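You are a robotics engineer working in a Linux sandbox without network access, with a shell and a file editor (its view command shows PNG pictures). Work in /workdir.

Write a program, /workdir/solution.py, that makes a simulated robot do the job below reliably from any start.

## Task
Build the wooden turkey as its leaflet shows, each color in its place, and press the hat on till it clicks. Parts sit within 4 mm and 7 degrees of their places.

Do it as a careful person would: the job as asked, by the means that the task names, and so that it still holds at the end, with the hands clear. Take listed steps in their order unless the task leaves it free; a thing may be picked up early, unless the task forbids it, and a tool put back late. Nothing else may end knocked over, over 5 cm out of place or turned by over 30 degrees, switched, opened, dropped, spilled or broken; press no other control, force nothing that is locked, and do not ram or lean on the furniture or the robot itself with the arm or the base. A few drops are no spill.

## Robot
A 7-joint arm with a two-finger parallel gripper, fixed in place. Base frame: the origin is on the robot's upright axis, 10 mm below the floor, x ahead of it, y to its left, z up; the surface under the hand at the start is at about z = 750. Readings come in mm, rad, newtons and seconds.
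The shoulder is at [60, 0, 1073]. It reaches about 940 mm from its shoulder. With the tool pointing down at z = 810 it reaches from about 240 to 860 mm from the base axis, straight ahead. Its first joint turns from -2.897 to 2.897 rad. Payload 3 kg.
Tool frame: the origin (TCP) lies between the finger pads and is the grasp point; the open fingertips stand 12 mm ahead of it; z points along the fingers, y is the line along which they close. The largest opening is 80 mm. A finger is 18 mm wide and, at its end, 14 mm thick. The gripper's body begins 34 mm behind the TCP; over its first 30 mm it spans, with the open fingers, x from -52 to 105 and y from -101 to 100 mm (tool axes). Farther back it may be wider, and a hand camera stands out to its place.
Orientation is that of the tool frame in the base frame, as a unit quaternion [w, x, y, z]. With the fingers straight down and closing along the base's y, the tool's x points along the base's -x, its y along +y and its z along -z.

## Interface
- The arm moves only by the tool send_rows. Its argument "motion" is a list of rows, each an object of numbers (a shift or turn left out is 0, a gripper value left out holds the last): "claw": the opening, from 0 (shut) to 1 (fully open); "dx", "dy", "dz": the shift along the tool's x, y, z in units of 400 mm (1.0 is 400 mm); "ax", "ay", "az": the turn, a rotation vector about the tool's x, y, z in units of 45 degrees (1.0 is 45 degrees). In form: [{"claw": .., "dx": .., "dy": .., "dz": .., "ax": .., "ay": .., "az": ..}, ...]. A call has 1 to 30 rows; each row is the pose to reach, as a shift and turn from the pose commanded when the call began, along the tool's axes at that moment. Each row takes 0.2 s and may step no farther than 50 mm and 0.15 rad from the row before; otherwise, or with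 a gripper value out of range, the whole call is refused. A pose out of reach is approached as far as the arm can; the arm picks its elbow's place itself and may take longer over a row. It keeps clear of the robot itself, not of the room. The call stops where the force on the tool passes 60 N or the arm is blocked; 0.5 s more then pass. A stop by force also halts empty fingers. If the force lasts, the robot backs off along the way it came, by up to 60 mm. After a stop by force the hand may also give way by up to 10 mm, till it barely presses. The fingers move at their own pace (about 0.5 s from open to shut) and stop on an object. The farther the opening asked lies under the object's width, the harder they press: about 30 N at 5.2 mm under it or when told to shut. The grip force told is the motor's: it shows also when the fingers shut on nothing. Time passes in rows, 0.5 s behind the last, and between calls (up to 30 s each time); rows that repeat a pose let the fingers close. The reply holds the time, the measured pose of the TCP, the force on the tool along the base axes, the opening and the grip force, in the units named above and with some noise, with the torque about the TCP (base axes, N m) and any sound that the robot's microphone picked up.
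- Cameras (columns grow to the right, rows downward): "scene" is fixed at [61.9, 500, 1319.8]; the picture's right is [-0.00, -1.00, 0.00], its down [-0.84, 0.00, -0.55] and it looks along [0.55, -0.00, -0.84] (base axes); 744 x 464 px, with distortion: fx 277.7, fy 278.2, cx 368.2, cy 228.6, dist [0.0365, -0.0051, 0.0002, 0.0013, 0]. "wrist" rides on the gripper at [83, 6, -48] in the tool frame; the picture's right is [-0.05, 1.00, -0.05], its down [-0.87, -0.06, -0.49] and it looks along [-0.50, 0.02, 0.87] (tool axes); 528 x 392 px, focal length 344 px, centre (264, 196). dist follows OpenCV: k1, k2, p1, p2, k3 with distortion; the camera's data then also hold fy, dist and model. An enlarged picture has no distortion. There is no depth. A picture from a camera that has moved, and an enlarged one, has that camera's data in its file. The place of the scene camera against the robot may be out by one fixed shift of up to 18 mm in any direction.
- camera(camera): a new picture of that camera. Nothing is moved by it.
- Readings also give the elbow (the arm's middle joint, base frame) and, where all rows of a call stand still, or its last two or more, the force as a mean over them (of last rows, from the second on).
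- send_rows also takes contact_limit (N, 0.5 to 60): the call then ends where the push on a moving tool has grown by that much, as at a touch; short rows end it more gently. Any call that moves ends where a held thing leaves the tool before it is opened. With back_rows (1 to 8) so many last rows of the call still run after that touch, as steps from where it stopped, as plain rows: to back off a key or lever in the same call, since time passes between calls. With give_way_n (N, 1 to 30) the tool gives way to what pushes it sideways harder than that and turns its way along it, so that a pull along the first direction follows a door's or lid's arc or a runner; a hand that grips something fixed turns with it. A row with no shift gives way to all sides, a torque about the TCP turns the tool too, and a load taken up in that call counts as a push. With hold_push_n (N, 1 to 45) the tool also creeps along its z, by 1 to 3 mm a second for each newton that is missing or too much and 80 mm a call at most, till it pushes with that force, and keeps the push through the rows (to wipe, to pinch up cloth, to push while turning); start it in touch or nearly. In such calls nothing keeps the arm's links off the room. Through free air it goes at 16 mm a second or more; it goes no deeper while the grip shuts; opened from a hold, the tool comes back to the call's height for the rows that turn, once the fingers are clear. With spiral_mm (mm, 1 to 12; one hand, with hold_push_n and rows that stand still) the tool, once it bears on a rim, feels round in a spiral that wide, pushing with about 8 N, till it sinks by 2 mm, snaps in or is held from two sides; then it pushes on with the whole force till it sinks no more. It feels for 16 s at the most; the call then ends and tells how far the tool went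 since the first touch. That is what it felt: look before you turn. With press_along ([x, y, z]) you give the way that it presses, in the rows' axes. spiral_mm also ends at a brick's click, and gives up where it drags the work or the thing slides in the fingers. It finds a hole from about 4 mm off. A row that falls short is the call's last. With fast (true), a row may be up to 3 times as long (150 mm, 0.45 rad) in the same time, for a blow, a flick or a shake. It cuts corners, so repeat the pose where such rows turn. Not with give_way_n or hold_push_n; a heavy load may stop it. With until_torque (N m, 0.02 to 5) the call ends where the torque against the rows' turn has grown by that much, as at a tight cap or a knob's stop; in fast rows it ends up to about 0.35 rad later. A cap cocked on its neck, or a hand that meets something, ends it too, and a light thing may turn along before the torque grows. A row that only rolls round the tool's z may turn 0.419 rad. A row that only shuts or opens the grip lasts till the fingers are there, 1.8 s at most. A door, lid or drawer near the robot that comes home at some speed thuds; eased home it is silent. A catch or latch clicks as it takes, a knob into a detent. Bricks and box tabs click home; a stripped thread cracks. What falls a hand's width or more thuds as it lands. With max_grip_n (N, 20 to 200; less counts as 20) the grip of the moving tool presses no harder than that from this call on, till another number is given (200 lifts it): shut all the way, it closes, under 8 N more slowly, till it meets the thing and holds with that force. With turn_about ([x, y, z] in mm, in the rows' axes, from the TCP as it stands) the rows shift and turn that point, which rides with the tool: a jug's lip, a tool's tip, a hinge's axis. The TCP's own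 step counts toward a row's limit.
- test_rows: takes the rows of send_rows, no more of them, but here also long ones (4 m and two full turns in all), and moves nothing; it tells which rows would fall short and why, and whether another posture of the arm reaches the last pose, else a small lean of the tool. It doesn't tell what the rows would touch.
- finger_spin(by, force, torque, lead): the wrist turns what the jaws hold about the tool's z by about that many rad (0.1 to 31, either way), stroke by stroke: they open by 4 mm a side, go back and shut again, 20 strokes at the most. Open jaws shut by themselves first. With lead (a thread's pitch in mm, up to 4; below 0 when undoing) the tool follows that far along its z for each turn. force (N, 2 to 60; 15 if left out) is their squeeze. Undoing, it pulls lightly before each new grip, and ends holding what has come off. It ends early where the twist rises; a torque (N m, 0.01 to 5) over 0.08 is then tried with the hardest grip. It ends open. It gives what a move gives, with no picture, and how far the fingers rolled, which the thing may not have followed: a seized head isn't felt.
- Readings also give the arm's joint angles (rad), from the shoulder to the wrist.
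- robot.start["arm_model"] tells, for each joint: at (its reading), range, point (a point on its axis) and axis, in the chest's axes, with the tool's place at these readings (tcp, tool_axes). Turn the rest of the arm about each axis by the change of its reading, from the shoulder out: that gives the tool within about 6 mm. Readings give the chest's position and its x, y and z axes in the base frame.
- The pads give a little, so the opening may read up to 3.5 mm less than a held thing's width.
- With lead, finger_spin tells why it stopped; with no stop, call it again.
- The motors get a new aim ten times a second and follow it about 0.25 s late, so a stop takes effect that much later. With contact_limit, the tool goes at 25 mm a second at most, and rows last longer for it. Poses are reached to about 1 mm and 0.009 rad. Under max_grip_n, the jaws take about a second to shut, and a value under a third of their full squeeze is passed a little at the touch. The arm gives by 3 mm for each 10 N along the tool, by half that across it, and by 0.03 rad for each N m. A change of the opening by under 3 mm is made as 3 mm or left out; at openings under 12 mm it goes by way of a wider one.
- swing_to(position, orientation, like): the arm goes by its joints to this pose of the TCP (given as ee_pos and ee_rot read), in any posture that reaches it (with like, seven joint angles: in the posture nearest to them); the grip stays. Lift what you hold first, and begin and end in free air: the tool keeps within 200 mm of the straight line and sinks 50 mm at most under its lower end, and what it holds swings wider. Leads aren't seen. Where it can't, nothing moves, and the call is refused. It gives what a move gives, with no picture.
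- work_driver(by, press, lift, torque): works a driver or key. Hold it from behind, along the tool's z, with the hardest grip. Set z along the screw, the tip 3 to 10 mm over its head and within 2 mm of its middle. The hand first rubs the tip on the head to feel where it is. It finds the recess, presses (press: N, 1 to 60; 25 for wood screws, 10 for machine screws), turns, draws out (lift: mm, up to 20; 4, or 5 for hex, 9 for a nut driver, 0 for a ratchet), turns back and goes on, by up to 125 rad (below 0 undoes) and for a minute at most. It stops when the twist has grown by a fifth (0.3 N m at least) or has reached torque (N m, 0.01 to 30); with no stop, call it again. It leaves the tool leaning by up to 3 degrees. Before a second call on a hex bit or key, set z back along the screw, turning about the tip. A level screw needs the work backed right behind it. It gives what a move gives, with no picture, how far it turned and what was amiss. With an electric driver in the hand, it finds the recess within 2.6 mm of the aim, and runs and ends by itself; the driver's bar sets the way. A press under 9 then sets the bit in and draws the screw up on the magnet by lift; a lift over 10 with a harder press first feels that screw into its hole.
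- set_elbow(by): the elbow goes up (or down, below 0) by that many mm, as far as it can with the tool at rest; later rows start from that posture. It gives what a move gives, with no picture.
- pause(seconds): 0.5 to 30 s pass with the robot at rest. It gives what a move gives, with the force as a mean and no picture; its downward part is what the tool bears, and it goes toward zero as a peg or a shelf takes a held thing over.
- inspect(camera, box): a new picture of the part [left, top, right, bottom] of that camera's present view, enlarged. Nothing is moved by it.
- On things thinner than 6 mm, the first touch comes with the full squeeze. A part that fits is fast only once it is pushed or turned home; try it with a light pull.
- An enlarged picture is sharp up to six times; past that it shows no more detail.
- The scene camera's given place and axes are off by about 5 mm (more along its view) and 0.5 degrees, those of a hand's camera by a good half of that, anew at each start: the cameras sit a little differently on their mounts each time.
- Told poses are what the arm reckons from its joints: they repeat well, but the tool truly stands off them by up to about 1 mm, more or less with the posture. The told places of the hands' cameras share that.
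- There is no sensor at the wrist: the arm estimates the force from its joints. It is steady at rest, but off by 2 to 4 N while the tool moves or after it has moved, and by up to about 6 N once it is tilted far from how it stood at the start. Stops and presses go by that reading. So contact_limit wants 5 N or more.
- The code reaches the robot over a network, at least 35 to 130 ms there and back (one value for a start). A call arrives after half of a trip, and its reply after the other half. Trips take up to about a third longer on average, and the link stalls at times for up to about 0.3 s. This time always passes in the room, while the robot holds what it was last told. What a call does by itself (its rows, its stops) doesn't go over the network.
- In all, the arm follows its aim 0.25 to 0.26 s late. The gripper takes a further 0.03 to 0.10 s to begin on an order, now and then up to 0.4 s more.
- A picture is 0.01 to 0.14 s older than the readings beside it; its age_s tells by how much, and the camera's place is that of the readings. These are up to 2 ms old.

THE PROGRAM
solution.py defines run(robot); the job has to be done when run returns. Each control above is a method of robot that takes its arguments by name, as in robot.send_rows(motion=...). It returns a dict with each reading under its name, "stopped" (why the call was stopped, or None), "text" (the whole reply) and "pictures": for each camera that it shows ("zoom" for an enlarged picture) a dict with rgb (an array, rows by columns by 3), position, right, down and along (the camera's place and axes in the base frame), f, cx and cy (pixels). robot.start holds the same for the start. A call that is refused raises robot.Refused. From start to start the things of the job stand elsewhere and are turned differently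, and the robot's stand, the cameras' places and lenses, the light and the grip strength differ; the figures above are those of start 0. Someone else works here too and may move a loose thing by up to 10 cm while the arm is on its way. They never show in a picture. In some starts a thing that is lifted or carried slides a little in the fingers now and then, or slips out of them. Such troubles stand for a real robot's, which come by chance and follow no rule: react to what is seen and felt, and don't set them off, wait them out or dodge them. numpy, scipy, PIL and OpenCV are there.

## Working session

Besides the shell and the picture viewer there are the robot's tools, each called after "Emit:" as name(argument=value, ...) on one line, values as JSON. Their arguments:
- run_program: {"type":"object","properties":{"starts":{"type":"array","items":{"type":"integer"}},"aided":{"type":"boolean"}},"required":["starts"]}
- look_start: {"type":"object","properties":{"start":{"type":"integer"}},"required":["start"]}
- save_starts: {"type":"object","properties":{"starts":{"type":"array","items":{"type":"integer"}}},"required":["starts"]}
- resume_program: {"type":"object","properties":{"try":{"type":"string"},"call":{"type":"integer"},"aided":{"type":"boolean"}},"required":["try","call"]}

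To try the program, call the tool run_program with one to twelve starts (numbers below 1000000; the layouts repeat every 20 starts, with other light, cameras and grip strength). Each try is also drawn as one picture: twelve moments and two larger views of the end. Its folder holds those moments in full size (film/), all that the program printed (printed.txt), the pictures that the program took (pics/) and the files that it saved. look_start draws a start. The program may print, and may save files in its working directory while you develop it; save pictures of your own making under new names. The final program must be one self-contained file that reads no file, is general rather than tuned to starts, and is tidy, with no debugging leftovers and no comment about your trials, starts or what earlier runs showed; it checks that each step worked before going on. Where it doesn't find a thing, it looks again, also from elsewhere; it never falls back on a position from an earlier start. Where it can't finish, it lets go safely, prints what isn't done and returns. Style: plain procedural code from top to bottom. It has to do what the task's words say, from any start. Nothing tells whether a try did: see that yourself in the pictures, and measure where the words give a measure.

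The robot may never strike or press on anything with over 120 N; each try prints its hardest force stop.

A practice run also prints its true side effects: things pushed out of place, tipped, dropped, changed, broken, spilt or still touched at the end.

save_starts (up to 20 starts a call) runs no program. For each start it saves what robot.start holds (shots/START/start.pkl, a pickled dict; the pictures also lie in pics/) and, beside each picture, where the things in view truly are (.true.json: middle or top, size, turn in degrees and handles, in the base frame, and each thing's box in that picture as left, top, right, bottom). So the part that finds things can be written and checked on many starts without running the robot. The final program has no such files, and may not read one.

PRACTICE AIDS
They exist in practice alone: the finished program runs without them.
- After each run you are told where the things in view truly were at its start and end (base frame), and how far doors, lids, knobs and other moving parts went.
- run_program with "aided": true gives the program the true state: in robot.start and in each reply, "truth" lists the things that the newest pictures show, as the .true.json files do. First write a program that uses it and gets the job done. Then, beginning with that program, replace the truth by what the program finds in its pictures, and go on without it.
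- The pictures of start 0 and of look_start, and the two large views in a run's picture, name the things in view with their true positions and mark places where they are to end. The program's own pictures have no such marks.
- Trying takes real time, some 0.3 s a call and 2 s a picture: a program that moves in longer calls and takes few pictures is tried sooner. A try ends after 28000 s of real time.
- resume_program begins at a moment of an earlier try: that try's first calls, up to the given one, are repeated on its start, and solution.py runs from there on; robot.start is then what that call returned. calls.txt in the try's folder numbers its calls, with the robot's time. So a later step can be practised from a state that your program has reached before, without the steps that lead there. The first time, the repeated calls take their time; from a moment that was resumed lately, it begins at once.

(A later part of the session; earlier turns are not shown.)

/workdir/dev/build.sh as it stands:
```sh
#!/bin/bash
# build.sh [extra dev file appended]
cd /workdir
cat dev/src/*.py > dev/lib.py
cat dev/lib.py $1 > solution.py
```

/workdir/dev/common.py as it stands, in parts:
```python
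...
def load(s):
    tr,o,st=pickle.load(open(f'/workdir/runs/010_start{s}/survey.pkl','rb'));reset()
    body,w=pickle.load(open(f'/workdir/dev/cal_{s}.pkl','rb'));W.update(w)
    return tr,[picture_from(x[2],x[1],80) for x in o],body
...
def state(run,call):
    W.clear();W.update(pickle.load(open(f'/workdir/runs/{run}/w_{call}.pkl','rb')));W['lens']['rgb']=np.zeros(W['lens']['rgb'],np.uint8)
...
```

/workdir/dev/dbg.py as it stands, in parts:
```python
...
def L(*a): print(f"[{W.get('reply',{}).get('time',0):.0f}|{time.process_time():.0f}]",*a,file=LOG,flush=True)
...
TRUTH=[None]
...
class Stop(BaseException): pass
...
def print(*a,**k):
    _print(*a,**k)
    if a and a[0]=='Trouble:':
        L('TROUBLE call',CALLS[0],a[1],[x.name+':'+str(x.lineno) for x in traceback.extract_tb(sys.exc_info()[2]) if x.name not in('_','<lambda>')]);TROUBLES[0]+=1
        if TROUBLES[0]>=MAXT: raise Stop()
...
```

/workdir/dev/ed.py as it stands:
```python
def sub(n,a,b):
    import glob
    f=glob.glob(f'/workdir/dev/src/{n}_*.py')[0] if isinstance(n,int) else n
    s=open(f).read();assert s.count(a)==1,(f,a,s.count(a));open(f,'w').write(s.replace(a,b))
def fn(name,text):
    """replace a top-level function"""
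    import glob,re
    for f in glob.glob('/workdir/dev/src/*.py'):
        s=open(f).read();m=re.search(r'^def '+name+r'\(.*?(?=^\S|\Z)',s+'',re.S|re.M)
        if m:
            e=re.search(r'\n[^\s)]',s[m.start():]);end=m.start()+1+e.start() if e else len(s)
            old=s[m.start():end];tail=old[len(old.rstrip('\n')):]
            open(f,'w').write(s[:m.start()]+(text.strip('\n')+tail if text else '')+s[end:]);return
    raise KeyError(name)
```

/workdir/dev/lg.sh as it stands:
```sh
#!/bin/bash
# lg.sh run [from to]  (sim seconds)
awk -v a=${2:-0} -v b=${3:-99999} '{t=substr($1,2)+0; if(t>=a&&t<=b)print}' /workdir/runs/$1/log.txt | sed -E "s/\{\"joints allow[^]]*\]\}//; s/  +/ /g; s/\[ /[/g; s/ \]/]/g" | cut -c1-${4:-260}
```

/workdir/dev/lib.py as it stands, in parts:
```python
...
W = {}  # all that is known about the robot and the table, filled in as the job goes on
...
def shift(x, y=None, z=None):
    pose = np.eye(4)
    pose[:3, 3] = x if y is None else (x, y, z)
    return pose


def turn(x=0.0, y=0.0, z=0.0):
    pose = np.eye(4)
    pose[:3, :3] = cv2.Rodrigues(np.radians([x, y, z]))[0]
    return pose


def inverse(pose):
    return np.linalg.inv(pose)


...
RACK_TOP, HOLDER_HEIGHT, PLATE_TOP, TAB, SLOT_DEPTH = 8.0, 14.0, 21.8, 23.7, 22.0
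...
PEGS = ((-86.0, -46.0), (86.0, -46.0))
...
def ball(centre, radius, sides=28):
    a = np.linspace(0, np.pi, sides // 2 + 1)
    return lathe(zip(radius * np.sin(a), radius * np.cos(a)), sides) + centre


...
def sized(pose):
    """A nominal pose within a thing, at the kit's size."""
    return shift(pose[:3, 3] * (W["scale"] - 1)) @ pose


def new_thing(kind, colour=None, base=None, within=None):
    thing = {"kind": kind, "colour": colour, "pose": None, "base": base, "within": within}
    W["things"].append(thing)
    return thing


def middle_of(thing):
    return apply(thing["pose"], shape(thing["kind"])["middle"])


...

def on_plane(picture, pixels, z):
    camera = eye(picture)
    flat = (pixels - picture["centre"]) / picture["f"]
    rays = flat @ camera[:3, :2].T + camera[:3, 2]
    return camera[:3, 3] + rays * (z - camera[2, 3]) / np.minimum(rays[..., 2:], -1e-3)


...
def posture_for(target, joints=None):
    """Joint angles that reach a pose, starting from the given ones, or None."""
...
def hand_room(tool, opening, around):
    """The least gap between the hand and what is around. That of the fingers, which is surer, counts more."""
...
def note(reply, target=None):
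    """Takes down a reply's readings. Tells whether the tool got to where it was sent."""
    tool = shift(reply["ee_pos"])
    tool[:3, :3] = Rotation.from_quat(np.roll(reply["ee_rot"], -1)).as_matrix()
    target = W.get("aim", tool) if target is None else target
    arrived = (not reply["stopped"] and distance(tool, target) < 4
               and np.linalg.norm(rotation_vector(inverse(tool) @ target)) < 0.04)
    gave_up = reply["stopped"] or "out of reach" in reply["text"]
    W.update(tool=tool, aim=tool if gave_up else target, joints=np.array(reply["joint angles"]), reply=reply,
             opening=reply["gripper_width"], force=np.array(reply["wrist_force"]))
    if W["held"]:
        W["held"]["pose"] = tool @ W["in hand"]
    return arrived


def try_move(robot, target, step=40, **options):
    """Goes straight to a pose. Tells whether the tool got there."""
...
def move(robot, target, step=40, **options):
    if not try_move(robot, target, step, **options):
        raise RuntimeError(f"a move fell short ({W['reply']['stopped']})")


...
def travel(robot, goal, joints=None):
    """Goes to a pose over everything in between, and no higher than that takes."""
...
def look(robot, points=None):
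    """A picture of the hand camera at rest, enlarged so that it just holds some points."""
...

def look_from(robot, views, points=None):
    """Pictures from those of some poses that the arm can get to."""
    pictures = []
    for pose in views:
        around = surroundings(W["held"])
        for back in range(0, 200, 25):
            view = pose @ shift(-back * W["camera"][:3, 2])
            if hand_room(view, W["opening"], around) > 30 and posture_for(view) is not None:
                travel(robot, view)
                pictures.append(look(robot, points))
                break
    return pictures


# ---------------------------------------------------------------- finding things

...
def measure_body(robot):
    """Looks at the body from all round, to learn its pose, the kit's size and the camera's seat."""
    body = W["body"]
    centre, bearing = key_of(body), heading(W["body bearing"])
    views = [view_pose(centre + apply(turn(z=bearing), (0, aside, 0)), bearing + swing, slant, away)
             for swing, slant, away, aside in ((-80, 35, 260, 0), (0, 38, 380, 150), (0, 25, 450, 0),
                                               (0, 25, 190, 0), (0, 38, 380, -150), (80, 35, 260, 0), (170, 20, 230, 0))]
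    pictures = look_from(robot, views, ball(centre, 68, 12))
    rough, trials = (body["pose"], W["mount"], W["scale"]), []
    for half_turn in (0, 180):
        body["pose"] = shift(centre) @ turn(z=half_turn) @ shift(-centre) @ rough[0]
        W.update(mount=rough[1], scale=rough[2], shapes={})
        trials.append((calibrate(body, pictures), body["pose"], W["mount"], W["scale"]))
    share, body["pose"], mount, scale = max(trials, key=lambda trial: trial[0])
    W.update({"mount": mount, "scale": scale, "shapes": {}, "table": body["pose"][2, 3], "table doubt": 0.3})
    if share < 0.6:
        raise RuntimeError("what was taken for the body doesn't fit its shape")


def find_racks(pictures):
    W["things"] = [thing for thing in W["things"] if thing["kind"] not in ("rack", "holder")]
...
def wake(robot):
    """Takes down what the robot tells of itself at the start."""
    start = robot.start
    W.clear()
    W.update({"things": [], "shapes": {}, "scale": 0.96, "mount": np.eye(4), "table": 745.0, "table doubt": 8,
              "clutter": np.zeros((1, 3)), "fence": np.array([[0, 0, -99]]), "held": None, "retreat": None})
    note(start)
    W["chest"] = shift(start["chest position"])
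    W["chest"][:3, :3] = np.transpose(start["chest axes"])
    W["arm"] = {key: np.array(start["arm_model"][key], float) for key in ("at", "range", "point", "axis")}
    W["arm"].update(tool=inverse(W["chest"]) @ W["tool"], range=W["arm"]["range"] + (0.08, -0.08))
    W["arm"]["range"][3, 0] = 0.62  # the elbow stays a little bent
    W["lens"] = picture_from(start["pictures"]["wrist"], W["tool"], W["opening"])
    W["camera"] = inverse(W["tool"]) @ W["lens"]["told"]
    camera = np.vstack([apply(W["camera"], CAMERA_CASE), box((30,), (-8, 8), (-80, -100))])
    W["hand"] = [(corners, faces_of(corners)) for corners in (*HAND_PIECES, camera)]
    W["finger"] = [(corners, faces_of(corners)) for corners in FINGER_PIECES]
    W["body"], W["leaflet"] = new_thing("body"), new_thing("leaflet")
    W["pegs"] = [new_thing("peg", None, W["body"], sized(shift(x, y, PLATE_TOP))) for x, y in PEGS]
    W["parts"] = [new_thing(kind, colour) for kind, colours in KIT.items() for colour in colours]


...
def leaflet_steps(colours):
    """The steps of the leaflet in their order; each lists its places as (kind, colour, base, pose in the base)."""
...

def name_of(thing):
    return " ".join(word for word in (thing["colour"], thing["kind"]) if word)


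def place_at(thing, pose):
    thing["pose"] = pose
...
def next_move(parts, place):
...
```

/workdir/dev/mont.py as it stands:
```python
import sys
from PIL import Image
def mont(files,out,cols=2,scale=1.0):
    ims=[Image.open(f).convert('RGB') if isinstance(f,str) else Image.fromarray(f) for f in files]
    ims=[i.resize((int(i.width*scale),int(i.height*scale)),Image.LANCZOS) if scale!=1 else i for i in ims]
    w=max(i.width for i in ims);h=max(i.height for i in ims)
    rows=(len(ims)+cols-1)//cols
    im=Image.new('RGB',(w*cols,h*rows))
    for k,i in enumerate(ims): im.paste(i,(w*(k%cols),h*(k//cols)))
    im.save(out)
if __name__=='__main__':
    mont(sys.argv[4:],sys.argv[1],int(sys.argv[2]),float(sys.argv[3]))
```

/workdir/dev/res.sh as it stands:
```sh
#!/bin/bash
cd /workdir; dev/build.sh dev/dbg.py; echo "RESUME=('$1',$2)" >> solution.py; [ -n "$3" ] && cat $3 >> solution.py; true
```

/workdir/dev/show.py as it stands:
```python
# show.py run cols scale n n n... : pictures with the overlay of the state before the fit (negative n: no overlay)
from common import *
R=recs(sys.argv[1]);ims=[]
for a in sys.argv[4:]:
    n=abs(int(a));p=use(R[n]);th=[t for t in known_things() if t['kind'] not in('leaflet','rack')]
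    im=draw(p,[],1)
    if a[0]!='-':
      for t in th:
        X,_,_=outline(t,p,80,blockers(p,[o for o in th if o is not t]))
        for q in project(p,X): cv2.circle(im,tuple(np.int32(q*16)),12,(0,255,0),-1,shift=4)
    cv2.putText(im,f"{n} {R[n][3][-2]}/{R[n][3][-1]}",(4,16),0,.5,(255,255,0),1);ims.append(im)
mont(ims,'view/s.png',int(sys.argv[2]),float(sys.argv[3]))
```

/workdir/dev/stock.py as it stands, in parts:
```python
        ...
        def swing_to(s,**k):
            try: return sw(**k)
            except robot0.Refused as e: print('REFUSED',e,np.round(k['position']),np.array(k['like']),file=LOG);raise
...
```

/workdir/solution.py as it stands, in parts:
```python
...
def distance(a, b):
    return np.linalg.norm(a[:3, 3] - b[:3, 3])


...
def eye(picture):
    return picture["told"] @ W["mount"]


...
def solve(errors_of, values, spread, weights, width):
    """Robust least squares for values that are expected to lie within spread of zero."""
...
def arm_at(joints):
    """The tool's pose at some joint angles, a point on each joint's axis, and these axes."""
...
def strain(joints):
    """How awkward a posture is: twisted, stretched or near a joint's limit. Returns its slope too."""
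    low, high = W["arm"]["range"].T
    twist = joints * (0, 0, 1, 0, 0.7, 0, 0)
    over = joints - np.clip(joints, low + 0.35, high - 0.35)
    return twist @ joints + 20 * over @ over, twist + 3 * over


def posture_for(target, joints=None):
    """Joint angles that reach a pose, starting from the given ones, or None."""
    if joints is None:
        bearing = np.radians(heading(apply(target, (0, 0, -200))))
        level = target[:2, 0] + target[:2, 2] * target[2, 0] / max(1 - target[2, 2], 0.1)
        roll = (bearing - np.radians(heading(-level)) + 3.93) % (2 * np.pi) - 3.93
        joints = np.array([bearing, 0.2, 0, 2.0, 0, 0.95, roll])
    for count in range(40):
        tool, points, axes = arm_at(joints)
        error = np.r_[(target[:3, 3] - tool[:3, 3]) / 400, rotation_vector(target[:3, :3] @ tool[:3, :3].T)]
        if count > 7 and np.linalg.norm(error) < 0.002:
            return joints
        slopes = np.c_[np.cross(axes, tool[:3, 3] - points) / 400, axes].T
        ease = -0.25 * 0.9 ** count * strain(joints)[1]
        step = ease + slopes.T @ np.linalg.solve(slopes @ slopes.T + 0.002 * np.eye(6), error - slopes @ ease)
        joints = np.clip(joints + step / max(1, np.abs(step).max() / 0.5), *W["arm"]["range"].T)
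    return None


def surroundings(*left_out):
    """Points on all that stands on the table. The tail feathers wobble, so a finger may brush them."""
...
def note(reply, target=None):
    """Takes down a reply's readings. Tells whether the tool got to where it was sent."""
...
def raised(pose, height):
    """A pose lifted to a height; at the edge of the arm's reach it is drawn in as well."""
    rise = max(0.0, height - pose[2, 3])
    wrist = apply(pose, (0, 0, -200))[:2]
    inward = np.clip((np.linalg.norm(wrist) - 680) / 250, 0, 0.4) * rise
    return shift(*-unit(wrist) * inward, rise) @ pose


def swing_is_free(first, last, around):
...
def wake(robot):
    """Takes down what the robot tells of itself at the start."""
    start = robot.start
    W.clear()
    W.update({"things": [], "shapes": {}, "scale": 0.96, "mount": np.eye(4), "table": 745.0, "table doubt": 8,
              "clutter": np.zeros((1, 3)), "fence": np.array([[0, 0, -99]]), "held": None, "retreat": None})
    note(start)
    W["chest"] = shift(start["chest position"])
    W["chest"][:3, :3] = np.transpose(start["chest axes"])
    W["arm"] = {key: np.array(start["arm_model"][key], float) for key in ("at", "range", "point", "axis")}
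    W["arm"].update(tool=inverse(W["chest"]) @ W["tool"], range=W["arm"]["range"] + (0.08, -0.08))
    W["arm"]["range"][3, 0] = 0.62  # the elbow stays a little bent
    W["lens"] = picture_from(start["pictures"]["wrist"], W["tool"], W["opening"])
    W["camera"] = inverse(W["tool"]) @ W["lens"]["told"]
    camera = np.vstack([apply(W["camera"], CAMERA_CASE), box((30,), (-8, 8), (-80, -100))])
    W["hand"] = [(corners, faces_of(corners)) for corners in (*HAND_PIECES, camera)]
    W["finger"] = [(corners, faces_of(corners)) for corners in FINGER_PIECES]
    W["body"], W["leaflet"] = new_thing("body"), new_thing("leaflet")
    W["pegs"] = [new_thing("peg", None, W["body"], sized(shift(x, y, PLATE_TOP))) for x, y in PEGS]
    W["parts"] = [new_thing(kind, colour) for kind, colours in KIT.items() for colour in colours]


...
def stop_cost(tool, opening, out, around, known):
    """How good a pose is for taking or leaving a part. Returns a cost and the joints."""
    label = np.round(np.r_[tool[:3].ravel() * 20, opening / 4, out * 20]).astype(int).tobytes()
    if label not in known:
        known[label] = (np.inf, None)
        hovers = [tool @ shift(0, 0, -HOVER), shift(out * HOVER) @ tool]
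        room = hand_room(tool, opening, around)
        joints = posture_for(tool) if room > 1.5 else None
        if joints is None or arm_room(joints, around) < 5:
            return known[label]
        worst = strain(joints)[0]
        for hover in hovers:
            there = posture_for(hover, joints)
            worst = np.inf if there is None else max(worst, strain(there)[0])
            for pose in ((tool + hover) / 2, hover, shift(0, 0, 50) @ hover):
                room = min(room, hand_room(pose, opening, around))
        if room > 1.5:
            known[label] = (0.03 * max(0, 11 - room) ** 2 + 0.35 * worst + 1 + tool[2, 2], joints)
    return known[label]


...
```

Emit:
resume_program(try="016_start54", call=849, aided=true)

```text
start 54: the program ran to its end; ended at 1267 s after 85 calls; force stops 0; side effects: turkey orange is still touched; picture: runs/018_start54/film.png
truly, at the start (base frame, mm): turkey body middle [413.0, 251.0, 798.0], turned 161.0 degrees; large orange feather middle [250.0, 448.0, 819.0], turned -36.0 degrees; large orange feather middle [276.0, 558.0, 819.0], turned -36.0 degrees; large yellow feather middle [207.0, 610.0, 819.0], turned -36.0 degrees; large red feather middle [346.0, 507.0, 819.0], turned -36.0 degrees; large red feather middle [179.0, 500.0, 819.0], turned -36.0 degrees; small green feather middle [610.0, 63.0, 799.0], turned 142.0 degrees; small cream feather middle [640.0, 196.0, 799.0], turned 142.0 degrees; small cream feather middle [73.0, 416.0, 799.0], turned 152.0 degrees; small green feather middle [708.0, 142.0, 799.0], turned 142.0 degrees; turkey wing middle [751.0, 74.0, 789.0], turned 160.0 degrees; turkey wing middle [638.0, -75.0, 789.0], turned 142.0 degrees; turkey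 head middle [629.0, -17.0, 769.0], turned 114.0 degrees; orange pumpkin middle [206.0, 347.0, 773.0], turned 45.0 degrees; white pumpkin middle [503.0, -11.0, 773.0], turned 11.0 degrees; turkey hat middle [545.0, 103.0, 768.0], turned -145.0 degrees
truly, at the end (base frame, mm): turkey body middle [414.0, 250.0, 798.0], turned 162.0 degrees; large orange feather middle [443.0, 187.0, 880.0], turned -18.0 degrees; large orange feather middle [477.0, 176.0, 852.0], turned -18.0 degrees; large yellow feather middle [397.0, 200.0, 891.0], turned -18.0 degrees; large red feather middle [319.0, 229.0, 852.0], turned -18.0 degrees; large red feather middle [353.0, 217.0, 880.0], turned 162.0 degrees; small cream feather middle [426.0, 221.0, 869.0], turned 162.0 degrees; small cream feather middle [387.0, 234.0, 869.0], turned 162.0 degrees; small green feather middle [458.0, 210.0, 853.0], turned 162.0 degrees; turkey wing middle [482.0, 237.0, 823.0], turned -18.0 degrees; turkey head middle [418.0, 263.0, 876.0], turned 161.0 degrees; orange pumpkin middle [509.0, 268.0, 800.0], turned 27.0 degrees; white pumpkin middle [503.0, -11.0, 773.0], turned 11.0 degrees; turkey hat middle [416.0, 259.0, 929.0], turned -64.0 degrees; turkey leaflet middle [653.0, 498.0, 880.0], turned -52.0 degrees; small feather rack middle [637.0, 52.0, 759.0], turned -38.0 degrees
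ooyrr gccg ow 0.992
```

```bash
cd /workdir && dev/lg.sh 018_start54 0 9999 200 | grep -v above
```

```text
[1186|1] mv [-1. 1.5 0.1] F [-0.4 1.5 -0.6] None 
[1190|1] hold 0 [0.82, 0.78, 0.74, 0.34] [0.2 -1.3 0.3 -1.4 -0.1 0.1] w 3.8
[1194|1] peg [506.34 267.36 768.81]
[1198|1] mv [0.6 0.2 9.7] F [-0.9 0.5 0.8] stopped in row 6: the force on the tool changed by as much as was aske 
[1199|1] (0, 0) tool [0.5 0.1 12.7] [-0.9 0.3 0.3] [([414.0, 250.0, 798.0], 162.0, 0), ([506.0, 267.0, 798.0], 25.0, 2)] 3.8
[1204|1] mv [-0.7 -0.8 9.7] F [-0.3 0.4 -0.5] stopped in row 7: the force on the tool changed by as much as was aske 
[1205|1] (1, 0) tool [0.3 -0.8 12.7] [-0.4 0.2 -0.9] [([414.0, 250.0, 798.0], 162.0, 0), ([506.0, 266.0, 798.0], 25.0, 2)] 3.8
[1210|1] mv [0.3 0.9 9.8] F [-0.8 0.9 -1.1] stopped in row 8: the force on the tool changed by as much as was aske 
[1212|1] (1, 1) tool [1.4 1.9 12.8] [-0.6 1. -1.7] [([414.0, 250.0, 798.0], 162.0, 0), ([507.0, 268.0, 798.0], 25.0, 1)] 3.8
[1217|1] mv [-0.2 -0.1 9.9] F [0.5 1.1 -1.5] stopped in row 6: the force on the tool changed by as much as was aske 
[1218|1] (0, 1) tool [-0.2 0.9 12.9] [0.4 0.9 -1.7] [([414.0, 250.0, 798.0], 162.0, 0), ([505.0, 267.0, 798.0], 25.0, 1)] 3.8
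[1223|1] mv [-0.1 0.3 9.8] F [-0.2 0.2 -0.1] stopped in row 7: the force on the tool changed by as much as was aske 
[1224|1] (-1, 1) tool [-1.1 1.3 12.8] [-0.1 -0.1 -0.8] [([414.0, 250.0, 798.0], 162.0, 0), ([504.0, 267.0, 798.0], 25.0, 1)] 3.8
[1229|1] mv [0.4 -0.8 9.9] F [-1.2 0. -0.6] stopped in row 7: the force on the tool changed by as much as was aske 
[1230|1] (-1, 0) tool [-0.6 -0.8 12.9] [-0.9 0.1 -1.4] [([414.0, 250.0, 798.0], 162.0, 0), ([505.0, 266.0, 798.0], 25.0, 1)] 3.8
[1236|1] mv [-0.4 0.4 9.9] F [0.5 0.4 0.3] stopped in row 7: the force on the tool changed by as much as was aske 
[1237|1] (0, -1) tool [-0.4 -0.6 12.9] [0.6 0.5 0.2] [([414.0, 250.0, 798.0], 162.0, 0), ([505.0, 266.0, 798.0], 26.0, 1)] 3.8
[1242|1] mv [0.2 -0.1 10.] F [0.3 -0.1 0.] stopped in row 6: the force on the tool changed by as much as was aske 
[1243|1] (2, 1) tool [2.2 0.9 13.] [0.5 0. -0.4] [([414.0, 250.0, 798.0], 162.0, 0), ([508.0, 267.0, 798.0], 25.0, 1)] 3.8
[1245|1] mv [0.4 -1.3 -0.6] F [0.5 0.3 -1.4] None 
[1248|1] mv [0.4 -0.2 10.] F [-0.5 0.6 0.6] stopped in row 6: the force on the tool changed by as much as was aske 
[1249|1] (2, 2) tool [2.4 1.8 13.] [-0.1 0.7 0.4] [([414.0, 250.0, 798.0], 162.0, 0), ([508.0, 268.0, 798.0], 26.0, 1)] 3.8
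[1257|1] (3, 1) tool [3.1 1. 2.8] [-0.4 0.8 -0.7] [([414.0, 250.0, 798.0], 162.0, 0), ([509.0, 267.0, 788.0], 27.0, 3)] 4.3
[1265|1] (4, 2) tool [3.4 1.5 3.4] [0. -0.1 -0.6] [([414.0, 250.0, 798.0], 162.0, 0), ([509.0, 268.0, 788.0], 27.0, 2)] 4.3
[1267|1] END
```

```bash
cd /workdir && python3 dev/show.py 018_start54 3 1.0 1 2 18 19 20 22
```

```text
(no output)
```

View /workdir/view/s.png

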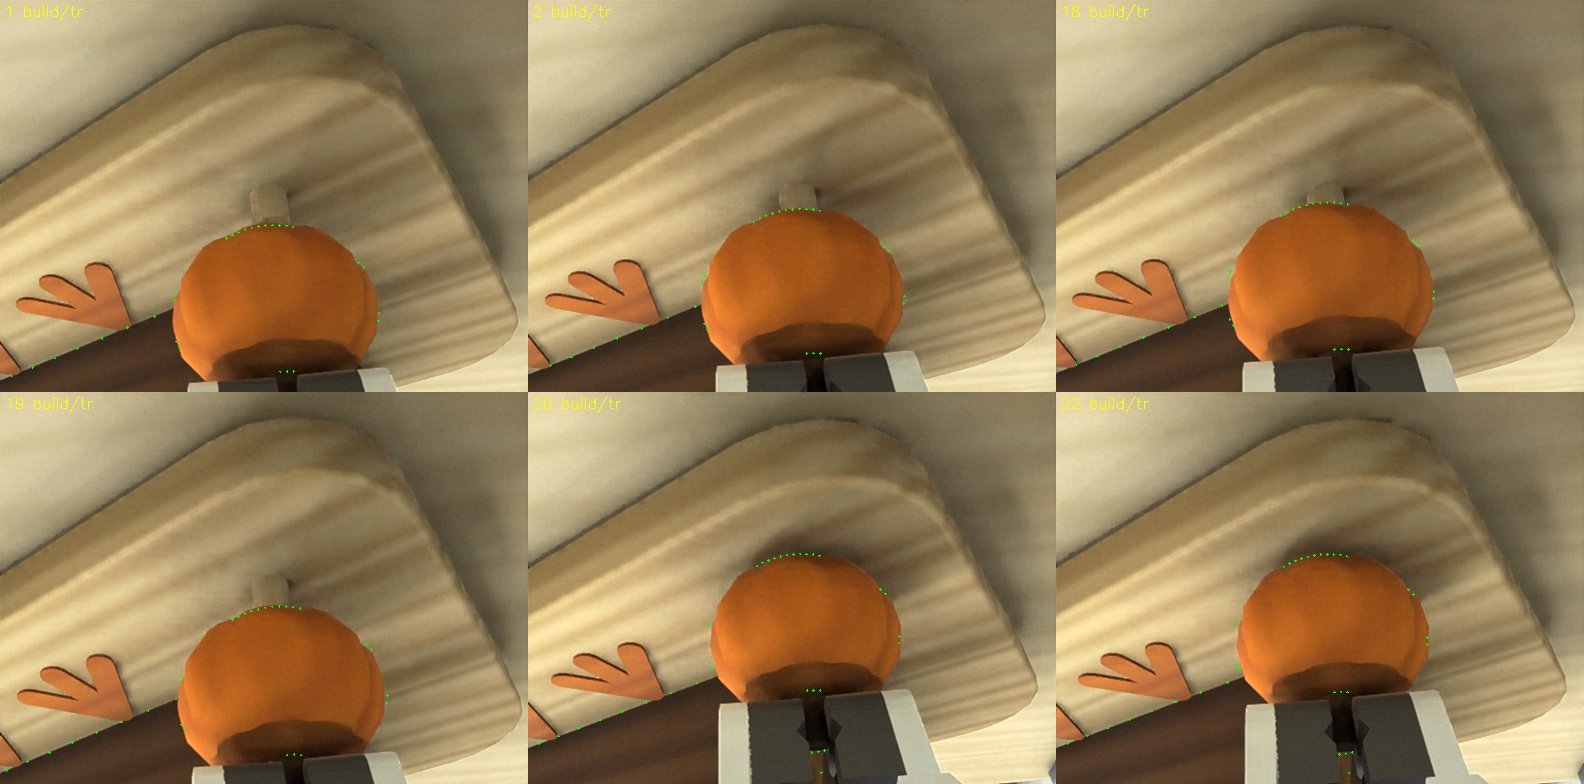

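```bash
cd /workdir && cat > dev/x1.py <<'E'
def build(robot,steps):
    part=W['held']
    for k in (1,0):
      peg=W['pegs'][k]
      plan=next_move([part],steps[-1][k])
      goal=peg['pose']@plan['within']
      over=lambda h,x=0,y=0:shift(W['body']['pose'][:3,:3]@(x,y,h))@goal@inverse(W['in hand'])
      def tr(tag):
        look(robot,ball(goal[:3,3],40,8));L(tag,[(t['centre'],t['yaw'],t['tilt']) for t in TRUTH[0] if t['name'] in('turkey body','orange pumpkin')],W['opening'])
      travel(robot,over(110));move(robot,over(60),15);move(robot,over(18),5,contact_limit=12)
      L('peg',goal[:3,3],plan['cost']);tr('start')
      for y in (0,-2,-4,-6,2,4):
        row=''
        for x in (-6,-4,-2,0,2,4,6):
          move(robot,over(16,x,y),4)
          try_move(robot,over(7,x,y),1,contact_limit=5);d=(W['tool']-over(0))[:3,3]@W['body']['pose'][:3,:3];row+=f" ({d[0]:.1f},{d[1]:.1f}:{'IN' if d[2]<9 else round(d[2],1)})"
          try_move(robot,shift(0,0,16-d[2])@W['aim'],4)
        L('ROW',row)
      tr('end');move(robot,over(110),15)
    raise Stop()
E
dev/res.sh 016_start54 851 dev/x1.py
```

```text
(no output)
```

Emit:
resume_program(try="016_start54", call=849, aided=true)

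```text
start 54: the program ran to its end; ended at 1295 s after 107 calls; force stops 0; side effects: turkey orange is still touched; picture: runs/019_start54/film.png
truly, at the start (base frame, mm): turkey body middle [413.0, 251.0, 798.0], turned 161.0 degrees; large orange feather middle [250.0, 448.0, 819.0], turned -36.0 degrees; large orange feather middle [276.0, 558.0, 819.0], turned -36.0 degrees; large yellow feather middle [207.0, 610.0, 819.0], turned -36.0 degrees; large red feather middle [346.0, 507.0, 819.0], turned -36.0 degrees; large red feather middle [179.0, 500.0, 819.0], turned -36.0 degrees; small green feather middle [610.0, 63.0, 799.0], turned 142.0 degrees; small cream feather middle [640.0, 196.0, 799.0], turned 142.0 degrees; small cream feather middle [73.0, 416.0, 799.0], turned 152.0 degrees; small green feather middle [708.0, 142.0, 799.0], turned 142.0 degrees; turkey wing middle [751.0, 74.0, 789.0], turned 160.0 degrees; turkey wing middle [638.0, -75.0, 789.0], turned 142.0 degrees; turkey head middle [629.0, -17.0, 769.0], turned 114.0 degrees; orange pumpkin middle [206.0, 347.0, 773.0], turned 45.0 degrees; white pumpkin middle [503.0, -11.0, 773.0], turned 11.0 degrees; turkey hat middle [545.0, 103.0, 768.0], turned -145.0 degrees
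truly, at the end (base frame, mm): turkey body middle [414.0, 250.0, 798.0], turned 162.0 degrees; large orange feather middle [443.0, 187.0, 880.0], turned -18.0 degrees; large orange feather middle [477.0, 176.0, 852.0], turned -18.0 degrees; large yellow feather middle [397.0, 200.0, 891.0], turned -18.0 degrees; large red feather middle [319.0, 229.0, 852.0], turned -18.0 degrees; large red feather middle [353.0, 217.0, 880.0], turned 162.0 degrees; small cream feather middle [426.0, 221.0, 869.0], turned 162.0 degrees; small green feather middle [458.0, 210.0, 853.0], turned 162.0 degrees; turkey wing middle [482.0, 237.0, 823.0], turned -18.0 degrees; turkey head middle [418.0, 263.0, 876.0], turned 161.0 degrees; orange pumpkin middle [377.0, 127.0, 989.0], turned -111.0 degrees; white pumpkin middle [503.0, -11.0, 773.0], turned 11.0 degrees; turkey hat middle [416.0, 259.0, 929.0], turned -64.0 degrees; small feather rack middle [637.0, 52.0, 759.0], turned -38.0 degrees
ooyrr gccg ow 0.992
Trouble: a pose is out of reach
Trouble: a pose is out of reach
Trouble: a pose is out of reach
```

```bash
cd /workdir && dev/lg.sh 019_start54 0 9999 200 | grep -v " mv "
```

```text
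[1182|1] TROUBLE call 852 a pose is out of reach ['run:1515', 'build:1623', 'travel:702']
[1241|2] follow body [14, 15, 16] [0.84, 0.84] [-0.1 0. -0.1 0. -0. 0.1] 
[1241|2] follow red large [14, 15, 16] [0.93, 0.93] [0. 0.1 0. 0. 0.1 -0.1] 
[1241|2] follow red large [14, 15, 16] [0.93, 0.93] [-0.2 0.1 -0.2 0.1 0.1 0.5] 
[1241|2] follow orange large [14, 15, 16] [0.96, 0.96] [-0.6 -0.2 0. -0.1 0.1 -0.1] 
[1241|2] follow orange large [14, 15, 16] [0.94, 0.94] [-0.2 -0.1 -0.1 -0. 0. -0.] 
[1241|2] follow yellow large [14, 15, 16] [0.95, 0.95] [0. -0. 0. -0.1 0. -0.3] 
[1241|2] follow green small [14, 15, 16] [0.89, 0.89] [0.3 0. 0.1 -0. -0. -0.1] 
[1241|3] follow green small [14, 15, 16] [0.74, 0.75] [-0. -0.4 0.8 -0.3 -0.2 0.8] 
[1241|3] follow cream small [14, 15, 16] [0.82, 0.84] [-0.4 -0. -0.7 -0.2 0.9 -1.3] 
[1241|3] follow cream small [14, 15, 16] [0.69, 0.69] [0.4 1.1 -0.3 0.8 -0.3 -0.3] 
[1241|3] follow brown head [14, 15, 16] [] [0. 0. 0. 0. -0. -0.] 
[1241|3] follow dark wing [14, 15, 16] [0.78, 0.78] [0.4 -0.2 -0.4 -0.4 0.5 0.1] 
[1241|3] follow dark wing [14, 15, 16] [0.82, 0.8] [0.1 0. 0.2 0.1 -0.2 -0.2] 
[1241|3] follow black hat [14, 15, 16] [] [0. 0. 0. -0. 0. -0.] 
[1241|3] TROUBLE call 906 a pose is out of reach ['run:1515', 'build:1623', 'travel:702']
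[1295|4] follow body [31, 32, 33] [0.85, 0.85] [0.1 0. 0.3 0. -0. 0.1] 
[1295|4] follow red large [31, 32, 33] [0.93, 0.93] [0.1 -0.1 -0. -0. -0.1 -0.] 
[1295|4] follow red large [31, 32, 33] [0.95, 0.95] [0. -0. 0. -0. -0. 0.] 
[1295|4] follow orange large [31, 32, 33] [0.97, 0.97] [0.1 0. -0. -0.1 0.1 0.] 
[1295|5] follow orange large [31, 32, 33] [0.94, 0.94] [0. -0.1 0. -0.1 0.1 0.] 
[1295|5] follow yellow large [31, 32, 33] [0.95, 0.95] [0.1 0. -0. -0. 0. -0.1] 
[1295|5] follow green small [31, 32, 33] [0.9, 0.9] [-0.2 0.1 -0. 0.1 0.1 -0.1] 
[1295|5] follow green small [31, 32, 33] [0.78, 0.78] [0.1 -0.3 0.1 -0.4 -0.1 0.] 
[1295|5] follow cream small [31, 32, 33] [0.85, 0.85] [0.2 -0.1 -0.1 -0.2 -0.1 -0.5] 
[1295|5] follow cream small [31, 32, 33] [0.66, 0.67] [0.4 0.2 0. 0.1 -0.4 -0.1] 
[1295|5] follow brown head [31, 32, 33] [] [0. 0. 0. 0. -0. 0.] 
[1295|5] follow dark wing [31, 32, 33] [0.73, 0.76] [0.6 0.3 0.2 -0.1 1.6 -0.5] 
[1295|5] follow dark wing [31, 32, 33] [0.8, 0.78] [-0. -0.2 -0. -0.2 0.2 -0.1] 
[1295|5] follow black hat [31, 32, 33] [] [0. 0. 0. 0. 0. 0.] 
[1295|5] TROUBLE call 958 a pose is out of reach ['run:1515', 'build:1623', 'travel:702']
[1295|5] END
```

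```bash
cd /workdir && cat > dev/t1.py <<'E'
from common import *
state('016_start54',851);part=W['held'];steps=leaflet_steps(W['ans'])
plan=next_move([part],steps[-1][1]);goal=W['pegs'][1]['pose']@plan['within'];print(plan['cost'],plan['leave joints']);print(W['arm']['range'].T)
for h in (0,30,60,80,110,150,200):
    T=shift(0,0,h)@goal@inverse(W['in hand']);print(h,posture_for(T,plan['leave joints']),posture_for(T))
print(T,W['joints'])
E
python3 dev/t1.py; grep -h REFUSED runs/01[4-6]*/log.txt | cut -c1-260
```

```text
1.020996365881787 [ 0.78  0.28  0.08  2.47 -0.27  0.61 -3.47]
[[-2.78 -1.65 -2.78  0.62 -2.78 -0.5  -3.57]
 [ 2.78  1.65  2.78  2.96  2.78  3.04  2.  ]]
0 [ 0.74  0.28  0.12  2.47 -0.29  0.62 -3.46] [ 0.78  0.28  0.08  2.47 -0.27  0.61 -3.47]
30 [ 0.74  0.2   0.12  2.48 -0.25  0.68 -3.5 ] [ 0.79  0.2   0.07  2.48 -0.23  0.68 -3.51]
60 [ 0.76  0.12  0.11  2.48 -0.21  0.76 -3.53] [ 0.81  0.12  0.06  2.48 -0.2   0.76 -3.54]
80 [ 0.78  0.07  0.1   2.47 -0.19  0.81 -3.55] [ 0.83  0.07  0.04  2.47 -0.19  0.81 -3.55]
110 None None
150 None None
200 None None
[[   0.14    0.99   -0.03  350.4 ]
 [   0.96   -0.14   -0.24  321.66]
 [  -0.24    0.01   -0.97 1010.75]
 [   0.      0.      0.      1.  ]] [ 1.15  0.06  0.02  2.61  0.04  0.74 -3.08]
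[982|16] REFUSED swing_to it found no way there; nothing moved [544.5941916147441, 215.44561377847677, 938.2133119615845] [0.3383622691886719, 0.6445449456326485, -0.13816403181286685, 1.5583328215184609, 0.5209862873602862, 1.8604121549614103, 1.9771275695347
[983|16] REFUSED swing_to it found no way there; nothing moved [540.0400309368987, 214.38795644590314, 963.2133119615845] [0.34294131413196804, 0.5959065271137323, -0.14510482706065952, 1.5729901356430447, 0.521200320485482, 1.8914010798232221, 1.9918518173603
```

```bash
cd /workdir/dev && python3 - <<'E'
from ed import *
sub(3,'''        ease = -0.25 * 0.9 ** count * strain(joints)[1]
        step = ease + slopes.T @ np.linalg.solve(slopes @ slopes.T + 0.002 * np.eye(6), error - slopes @ ease)
        joints = np.clip(joints + step / max(1, np.abs(step).max() / 0.5), *W["arm"]["range"].T)
''','''        ease = -0.25 * 0.9 ** count * strain(joints)[1]
        willing = slopes * np.where((joints > low) & (joints < high), 1, 0.05)
        step = ease + willing.T @ np.linalg.solve(slopes @ willing.T + 0.002 * np.eye(6), error - slopes @ ease)
        joints = np.clip(joints + step / max(1, np.abs(step).max() / 0.5), low, high)
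''')
sub(3,'''    for count in range(40):
        tool, points''','''    low, high = W["arm"]["range"].T
    for count in range(40):
        tool, points''')
sub(4,'+ (0.08, -0.08))','+ (0.14, -0.14))')
fn('travel','''
def swing(robot, goal, joints):
    """Goes to a pose by the joints, or by rows along the same way where the arm declines that."""
    try:
        reply = robot.swing_to(position=goal[:3, 3].tolist(), like=joints.tolist(),
                               orientation=np.roll(Rotation.from_matrix(goal[:3, :3]).as_quat(), 1).tolist())
    except robot.Refused:
        for between in np.linspace(W["joints"], joints, int(np.abs(joints - W["joints"]).max() / 0.3) + 2)[1:-1]:
            try_move(robot, arm_at(between)[0])
        return move(robot, goal)
    if not note(reply, goal):
        raise RuntimeError(f"a swing fell short ({reply['stopped']})")


def travel(robot, goal, joints=None):
    """Goes to a pose over everything in between, and no higher than that takes."""
    joints = posture_for(goal, joints)
    if joints is None:
        raise RuntimeError("a pose is out of reach")
    around = surroundings(W["held"])
    for height in np.arange(min(W["aim"][2, 3], goal[2, 3]), W["table"] + 560, 25):
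        up, over = raised(W["aim"], height), raised(goal, height)
        first, last = posture_for(up, W["joints"]), posture_for(over, joints)
        if height <= W["aim"][2, 3]:
            first = W["joints"]
        if first is None or last is None or not swing_is_free(first, last, around):
            continue
        if distance(up, W["aim"]) > 1:
            move(robot, up)
        swing(robot, over, last)
        if distance(over, goal) > 1:
            move(robot, goal, 30)
        return
    raise RuntimeError("there is no free way to a pose")
''')
sub(5,'''            there = posture_for(hover, joints)
''','''            there = posture_for(shift(0, 0, 50) @ hover, joints)
''')
E
cd ..; dev/res.sh 016_start54 851 dev/x1.py; python3 dev/t1.py | head -12; sed -i 's/MAXT=3/MAXT=1/' solution.py
```

```text
1.3783699570866612 [ 1.97  0.52 -0.97  2.49  0.48  0.57  1.96]
[[-2.78 -1.65 -2.78  0.62 -2.78 -0.5  -3.57]
 [ 2.78  1.65  2.78  2.96  2.78  3.04  2.  ]]
0 [ 2.02  0.55 -1.01  2.49  0.55  0.59  1.91] [ 1.97  0.52 -0.97  2.49  0.48  0.57  1.96]
30 [ 2.15  0.52 -1.16  2.5   0.5   0.66  1.93] [ 2.12  0.48 -1.14  2.5   0.44  0.64  1.97]
60 [ 2.31  0.54 -1.34  2.5   0.52  0.75  1.9 ] [ 2.3   0.53 -1.33  2.5   0.51  0.75  1.91]
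80 [ 2.4   0.57 -1.44  2.49  0.54  0.82  1.87] [ 2.39  0.55 -1.44  2.5   0.51  0.81  1.89]
110 [ 2.5   0.64 -1.58  2.48  0.58  0.93  1.83] [-0.62 -0.48  1.55  2.49  0.39  0.85  1.97]
150 [ 2.58  0.73 -1.71  2.44  0.6   1.06  1.78] [-0.5  -0.56  1.39  2.46  0.42  0.98  1.91]
200 [ 2.62  0.86 -1.83  2.38  0.64  1.24  1.71] [-0.34 -0.52  1.19  2.42  0.31  1.09  1.96]
[[  -0.2     0.98    0.06  349.41]
 [   0.95    0.21   -0.23  321.78]
```

Emit:
resume_program(try="016_start54", call=849, aided=true)

```text
start 54: the program ran to its end; ended at 1555 s after 303 calls; force stops 0; side effects: turkey orange is still touched; picture: runs/020_start54/film.png
truly, at the start (base frame, mm): turkey body middle [413.0, 251.0, 798.0], turned 161.0 degrees; large orange feather middle [250.0, 448.0, 819.0], turned -36.0 degrees; large orange feather middle [276.0, 558.0, 819.0], turned -36.0 degrees; large yellow feather middle [207.0, 610.0, 819.0], turned -36.0 degrees; large red feather middle [346.0, 507.0, 819.0], turned -36.0 degrees; large red feather middle [179.0, 500.0, 819.0], turned -36.0 degrees; small green feather middle [610.0, 63.0, 799.0], turned 142.0 degrees; small cream feather middle [640.0, 196.0, 799.0], turned 142.0 degrees; small cream feather middle [73.0, 416.0, 799.0], turned 152.0 degrees; small green feather middle [708.0, 142.0, 799.0], turned 142.0 degrees; turkey wing middle [751.0, 74.0, 789.0], turned 160.0 degrees; turkey wing middle [638.0, -75.0, 789.0], turned 142.0 degrees; turkey head middle [629.0, -17.0, 769.0], turned 114.0 degrees; orange pumpkin middle [206.0, 347.0, 773.0], turned 45.0 degrees; white pumpkin middle [503.0, -11.0, 773.0], turned 11.0 degrees; turkey hat middle [545.0, 103.0, 768.0], turned -145.0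 degrees
truly, at the end (base frame, mm): turkey body middle [414.0, 250.0, 798.0], turned 162.0 degrees; large orange feather middle [443.0, 187.0, 880.0], turned -18.0 degrees; large orange feather middle [477.0, 176.0, 852.0], turned -18.0 degrees; large yellow feather middle [397.0, 200.0, 891.0], turned -18.0 degrees; large red feather middle [319.0, 229.0, 852.0], turned -18.0 degrees; large red feather middle [353.0, 217.0, 880.0], turned 162.0 degrees; small green feather middle [355.0, 245.0, 853.0], turned 162.0 degrees; small cream feather middle [426.0, 221.0, 869.0], turned 162.0 degrees; small cream feather middle [387.0, 234.0, 869.0], turned 162.0 degrees; small green feather middle [458.0, 210.0, 853.0], turned 162.0 degrees; turkey wing middle [482.0, 237.0, 823.0], turned -18.0 degrees; turkey wing middle [352.0, 281.0, 823.0], turned -18.0 degrees; turkey head middle [418.0, 263.0, 876.0], turned 161.0 degrees; orange pumpkin middle [505.0, 266.0, 896.0], turned 33.0 degrees; white pumpkin middle [503.0, -11.0, 773.0], turned 11.0 degrees; turkey hat middle [416.0, 258.0, 929.0], turned -64.0 degrees
ooyrr gccg ow 0.992
```

```bash
cd /workdir && dev/lg.sh 020_start54 0 9999 200 | grep -v " mv "
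```

```text
[1182|1] REFUSED swing_to it found no way there; nothing moved [349.6881083357015, 321.74852448924895, 920.752070013935] [-0.6309303754633726, -0.5582328753819823, 1.5576779549029487, 2.48596665381241
[1208|1] peg [349.47 318.92 769.22] 1.3783699570866612
[1209|1] start [([414.0, 250.0, 798.0], 162.0, 0), ([351.0, 317.0, 805.0], 85.0, 1)] 3.8
[1236|1] ROW (-6.8,-0.1:11.8) (-3.1,0.0:11.8) (-2.5,0.5:11.6) (0.4,-0.4:11.7) (2.4,-0.2:11.7) (3.3,0.2:11.8) (6.6,-0.4:11.8)
[1265|1] ROW (-5.9,-1.8:11.9) (-4.2,-1.9:11.7) (-1.9,-1.9:11.9) (0.0,-1.5:11.8) (1.5,-1.9:11.6) (4.4,-2.2:IN) (6.8,-2.0:11.8)
[1292|1] ROW (-7.0,-4.4:11.8) (-3.1,-4.1:11.9) (-1.9,-3.8:11.8) (-0.1,-3.8:12.0) (1.6,-3.5:11.8) (4.7,-4.7:12.0) (6.1,-3.7:12.1)
[1319|1] ROW (-6.5,-5.7:11.7) (-3.6,-6.7:11.9) (-2.1,-5.8:11.8) (0.2,-5.5:11.9) (1.9,-6.5:12.0) (3.2,-6.4:12.0) (6.7,-6.2:12.1)
[1346|1] ROW (-6.2,2.7:11.9) (-4.5,2.0:11.9) (-2.0,2.3:12.0) (0.2,1.6:11.9) (1.7,2.3:12.1) (3.9,2.0:12.1) (6.2,2.2:12.3)
[1372|1] ROW (-5.5,4.1:12.0) (-4.1,4.4:11.9) (-2.2,3.8:11.9) (0.2,4.3:12.1) (1.8,4.3:12.1) (4.2,4.3:12.2) (5.9,3.7:12.2)
[1373|1] end [([414.0, 250.0, 798.0], 162.0, 0), ([343.0, 316.0, 802.0], 91.0, 2)] 5.2
[1375|1] REFUSED swing_to it found no way there; nothing moved [509.11526004557015, 268.8983341681144, 920.3393336209876] [0.5316611572902363, 0.25227667888109284, 0.022421131971724437, 2.113675334991
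[1400|1] peg [506.34 267.36 768.81] 0.17292178668712377
[1401|1] start [([414.0, 250.0, 798.0], 162.0, 0), ([505.0, 266.0, 804.0], 32.0, 2)] 4.9
[1426|1] ROW (-5.8,-0.4:12.8) (-3.8,0.6:12.7) (-2.6,-0.5:13.0) (0.6,0.4:12.9) (1.7,-0.4:13.0) (3.6,0.7:12.9) (5.7,-0.4:12.8)
[1451|1] ROW (-6.4,-2.3:13.0) (-3.5,-1.6:12.7) (-2.5,-1.8:12.9) (0.4,-2.0:13.0) (1.5,-2.2:12.8) (3.5,-1.9:13.2) (6.3,-1.7:12.9)
[1476|1] ROW (-6.7,-3.7:12.7) (-4.1,-4.1:IN) (-2.2,-4.1:12.8) (-0.5,-4.0:13.0) (1.8,-3.9:13.1) (4.1,-3.7:12.9) (6.1,-4.1:13.0)
[1502|1] ROW (-6.5,-6.5:12.8) (-3.8,-5.2:IN) (-1.9,-5.3:13.0) (-0.8,-6.1:13.2) (2.2,-5.8:13.2) (3.2,-5.8:13.4) (6.4,-6.5:12.8)
[1526|1] ROW (-6.1,1.9:13.5) (-4.4,2.5:13.4) (-2.5,1.6:13.3) (0.1,2.2:13.5) (2.1,2.5:13.4) (3.1,2.0:13.5) (6.0,2.3:13.2)
[1551|1] ROW (-5.8,3.4:13.4) (-4.1,4.0:13.4) (-2.2,4.3:13.6) (-0.5,3.9:13.6) (1.7,4.0:13.2) (3.7,3.9:13.2) (6.1,3.9:12.8)
[1552|1] end [([414.0, 250.0, 798.0], 162.0, 0), ([498.0, 264.0, 801.0], 32.0, 3)] 4.9
[1555|1] END
```

```bash
cd /workdir/dev
python3 - <<'E'
from ed import *
sub(4,'''    W["pegs"] = [new_thing("peg", None, W["body"], sized(shift(x, y, PLATE_TOP))) for x, y in PEGS]
''','''    W["pegs"] = [new_thing("peg") for _ in PEGS]
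''')
sub(4,'''        raise RuntimeError("what was taken for the body doesn't fit its shape")
''','''        raise RuntimeError("what was taken for the body doesn't fit its shape")
    for peg, (x, y) in zip(W["pegs"], PEGS):
        peg.update(base=body, within=sized(shift(x, y, PLATE_TOP)))
''')
sub(4,'''    W["arm"]["range"][3, 0] = 0.62  # the elbow stays a little bent
''','''    W["arm"]["range"][2], W["arm"]["range"][3, 0] = (-1.1, 1.1), 0.62  # the elbow stays up and a little bent
''')
sub(3,'''    if W["held"]:
        W["held"]["pose"] = tool @ W["in hand"]
    return arrived
''','''    part = W["held"]
    if part and W["opening"] < 1.5:
        part["pose"] = W["held"] = None
        raise RuntimeError(f"the {name_of(part)} slipped out of the fingers")
    if part:
        part["pose"] = tool @ W["in hand"]
    return arrived
''')
fn('name_of','')
sub(1,'''def middle_of(thing):''','''def name_of(thing):
    return " ".join(word for word in (thing["colour"], thing["kind"]) if word)


def middle_of(thing):''')
fn('look_from','''
def look_from(robot, views, points=None):
    """Pictures from some poses. The camera rolls or draws back where it must; failing that, a view is left out."""
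    pictures = []
    for pose in views:
        around = surroundings(W["held"])
        for back, roll in itertools.product(range(0, 200, 25), (0, -35, 35)):
            view = pose @ W["camera"] @ turn(z=roll) @ shift(0, 0, -back) @ inverse(W["camera"])
            joints = posture_for(view) if hand_room(view, W["opening"], around) > 30 else None
            if joints is not None and strain(joints)[0] < 2.5 and swing_is_free(joints, joints, around):
                travel(robot, view, joints)
                pictures.append(look(robot, points))
                break
    return pictures
''')
fn('on_plane','')
E
grep -n "on_plane" src/*.py; cd ..; dev/build.sh; python3 - <<'E'
import json,glob,numpy as np
for s in range(20):
    for f in glob.glob(f'/workdir/shots/{s}/pics/*scene*.true.json'):
        d=json.load(open(f));d=d if isinstance(d,list) else d.get('things',d)
        r=sorted([(round(np.hypot(*t['centre'][:2])),t['name'].replace('turkey ','').replace(' feather','')) for t in d if 'leaflet' not in t['name'] and 'rack' not in t['name']])
        b=[t for t in d if 'body' in t['name']][0]
        print(s,round(np.hypot(*b['centre'][:2])),round((b['yaw']+90-np.degrees(np.arctan2(b['centre'][1],b['centre'][0]))+180)%360-180),r[0],r[-3:])
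E
```

```text
0 598 170 (477, 'white pumpkin') [(754, 'large orange'), (755, 'small cream'), (795, 'large yellow')]
1 574 -82 (463, 'orange pumpkin') [(709, 'large orange'), (730, 'wing'), (746, 'large yellow')]
2 660 -84 (486, 'orange pumpkin') [(757, 'head'), (767, 'small cream'), (791, 'small green')]
3 592 170 (446, 'hat') [(763, 'wing'), (773, 'head'), (837, 'small green')]
4 654 -80 (499, 'orange pumpkin') [(772, 'small cream'), (810, 'head'), (837, 'wing')]
5 579 128 (385, 'white pumpkin') [(674, 'small green'), (724, 'small green'), (773, 'small cream')]
6 581 -74 (477, 'hat') [(717, 'small cream'), (731, 'large orange'), (768, 'large yellow')]
7 549 -73 (464, 'orange pumpkin') [(739, 'small green'), (749, 'head'), (805, 'wing')]
8 583 166 (455, 'orange pumpkin') [(708, 'small cream'), (724, 'large yellow'), (771, 'wing')]
9 470 126 (363, 'orange pumpkin') [(738, 'small green'), (752, 'small green'), (760, 'hat')]
10 708 -33 (539, 'white pumpkin') [(792, 'large yellow'), (808, 'wing'), (865, 'small green')]
11 546 -41 (505, 'orange pumpkin') [(757, 'large orange'), (787, 'small green'), (791, 'large orange')]
12 686 -105 (489, 'orange pumpkin') [(818, 'hat'), (847, 'small green'), (894, 'small cream')]
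13 539 -54 (466, 'orange pumpkin') [(679, 'large orange'), (718, 'large yellow'), (718, 'small cream')]
14 483 -140 (404, 'orange pumpkin') [(669, 'small cream'), (722, 'small green'), (755, 'wing')]
15 507 122 (380, 'orange pumpkin') [(743, 'small cream'), (773, 'white pumpkin'), (797, 'small green')]
16 552 52 (431, 'orange pumpkin') [(705, 'small cream'), (756, 'wing'), (801, 'small green')]
17 494 133 (369, 'orange pumpkin') [(698, 'small cream'), (723, 'head'), (778, 'wing')]
18 564 -3 (471, 'orange pumpkin') [(699, 'small cream'), (714, 'large yellow'), (740, 'small green')]
19 649 165 (539, 'hat') [(750, 'large orange'), (753, 'small cream'), (791, 'large yellow')]
```

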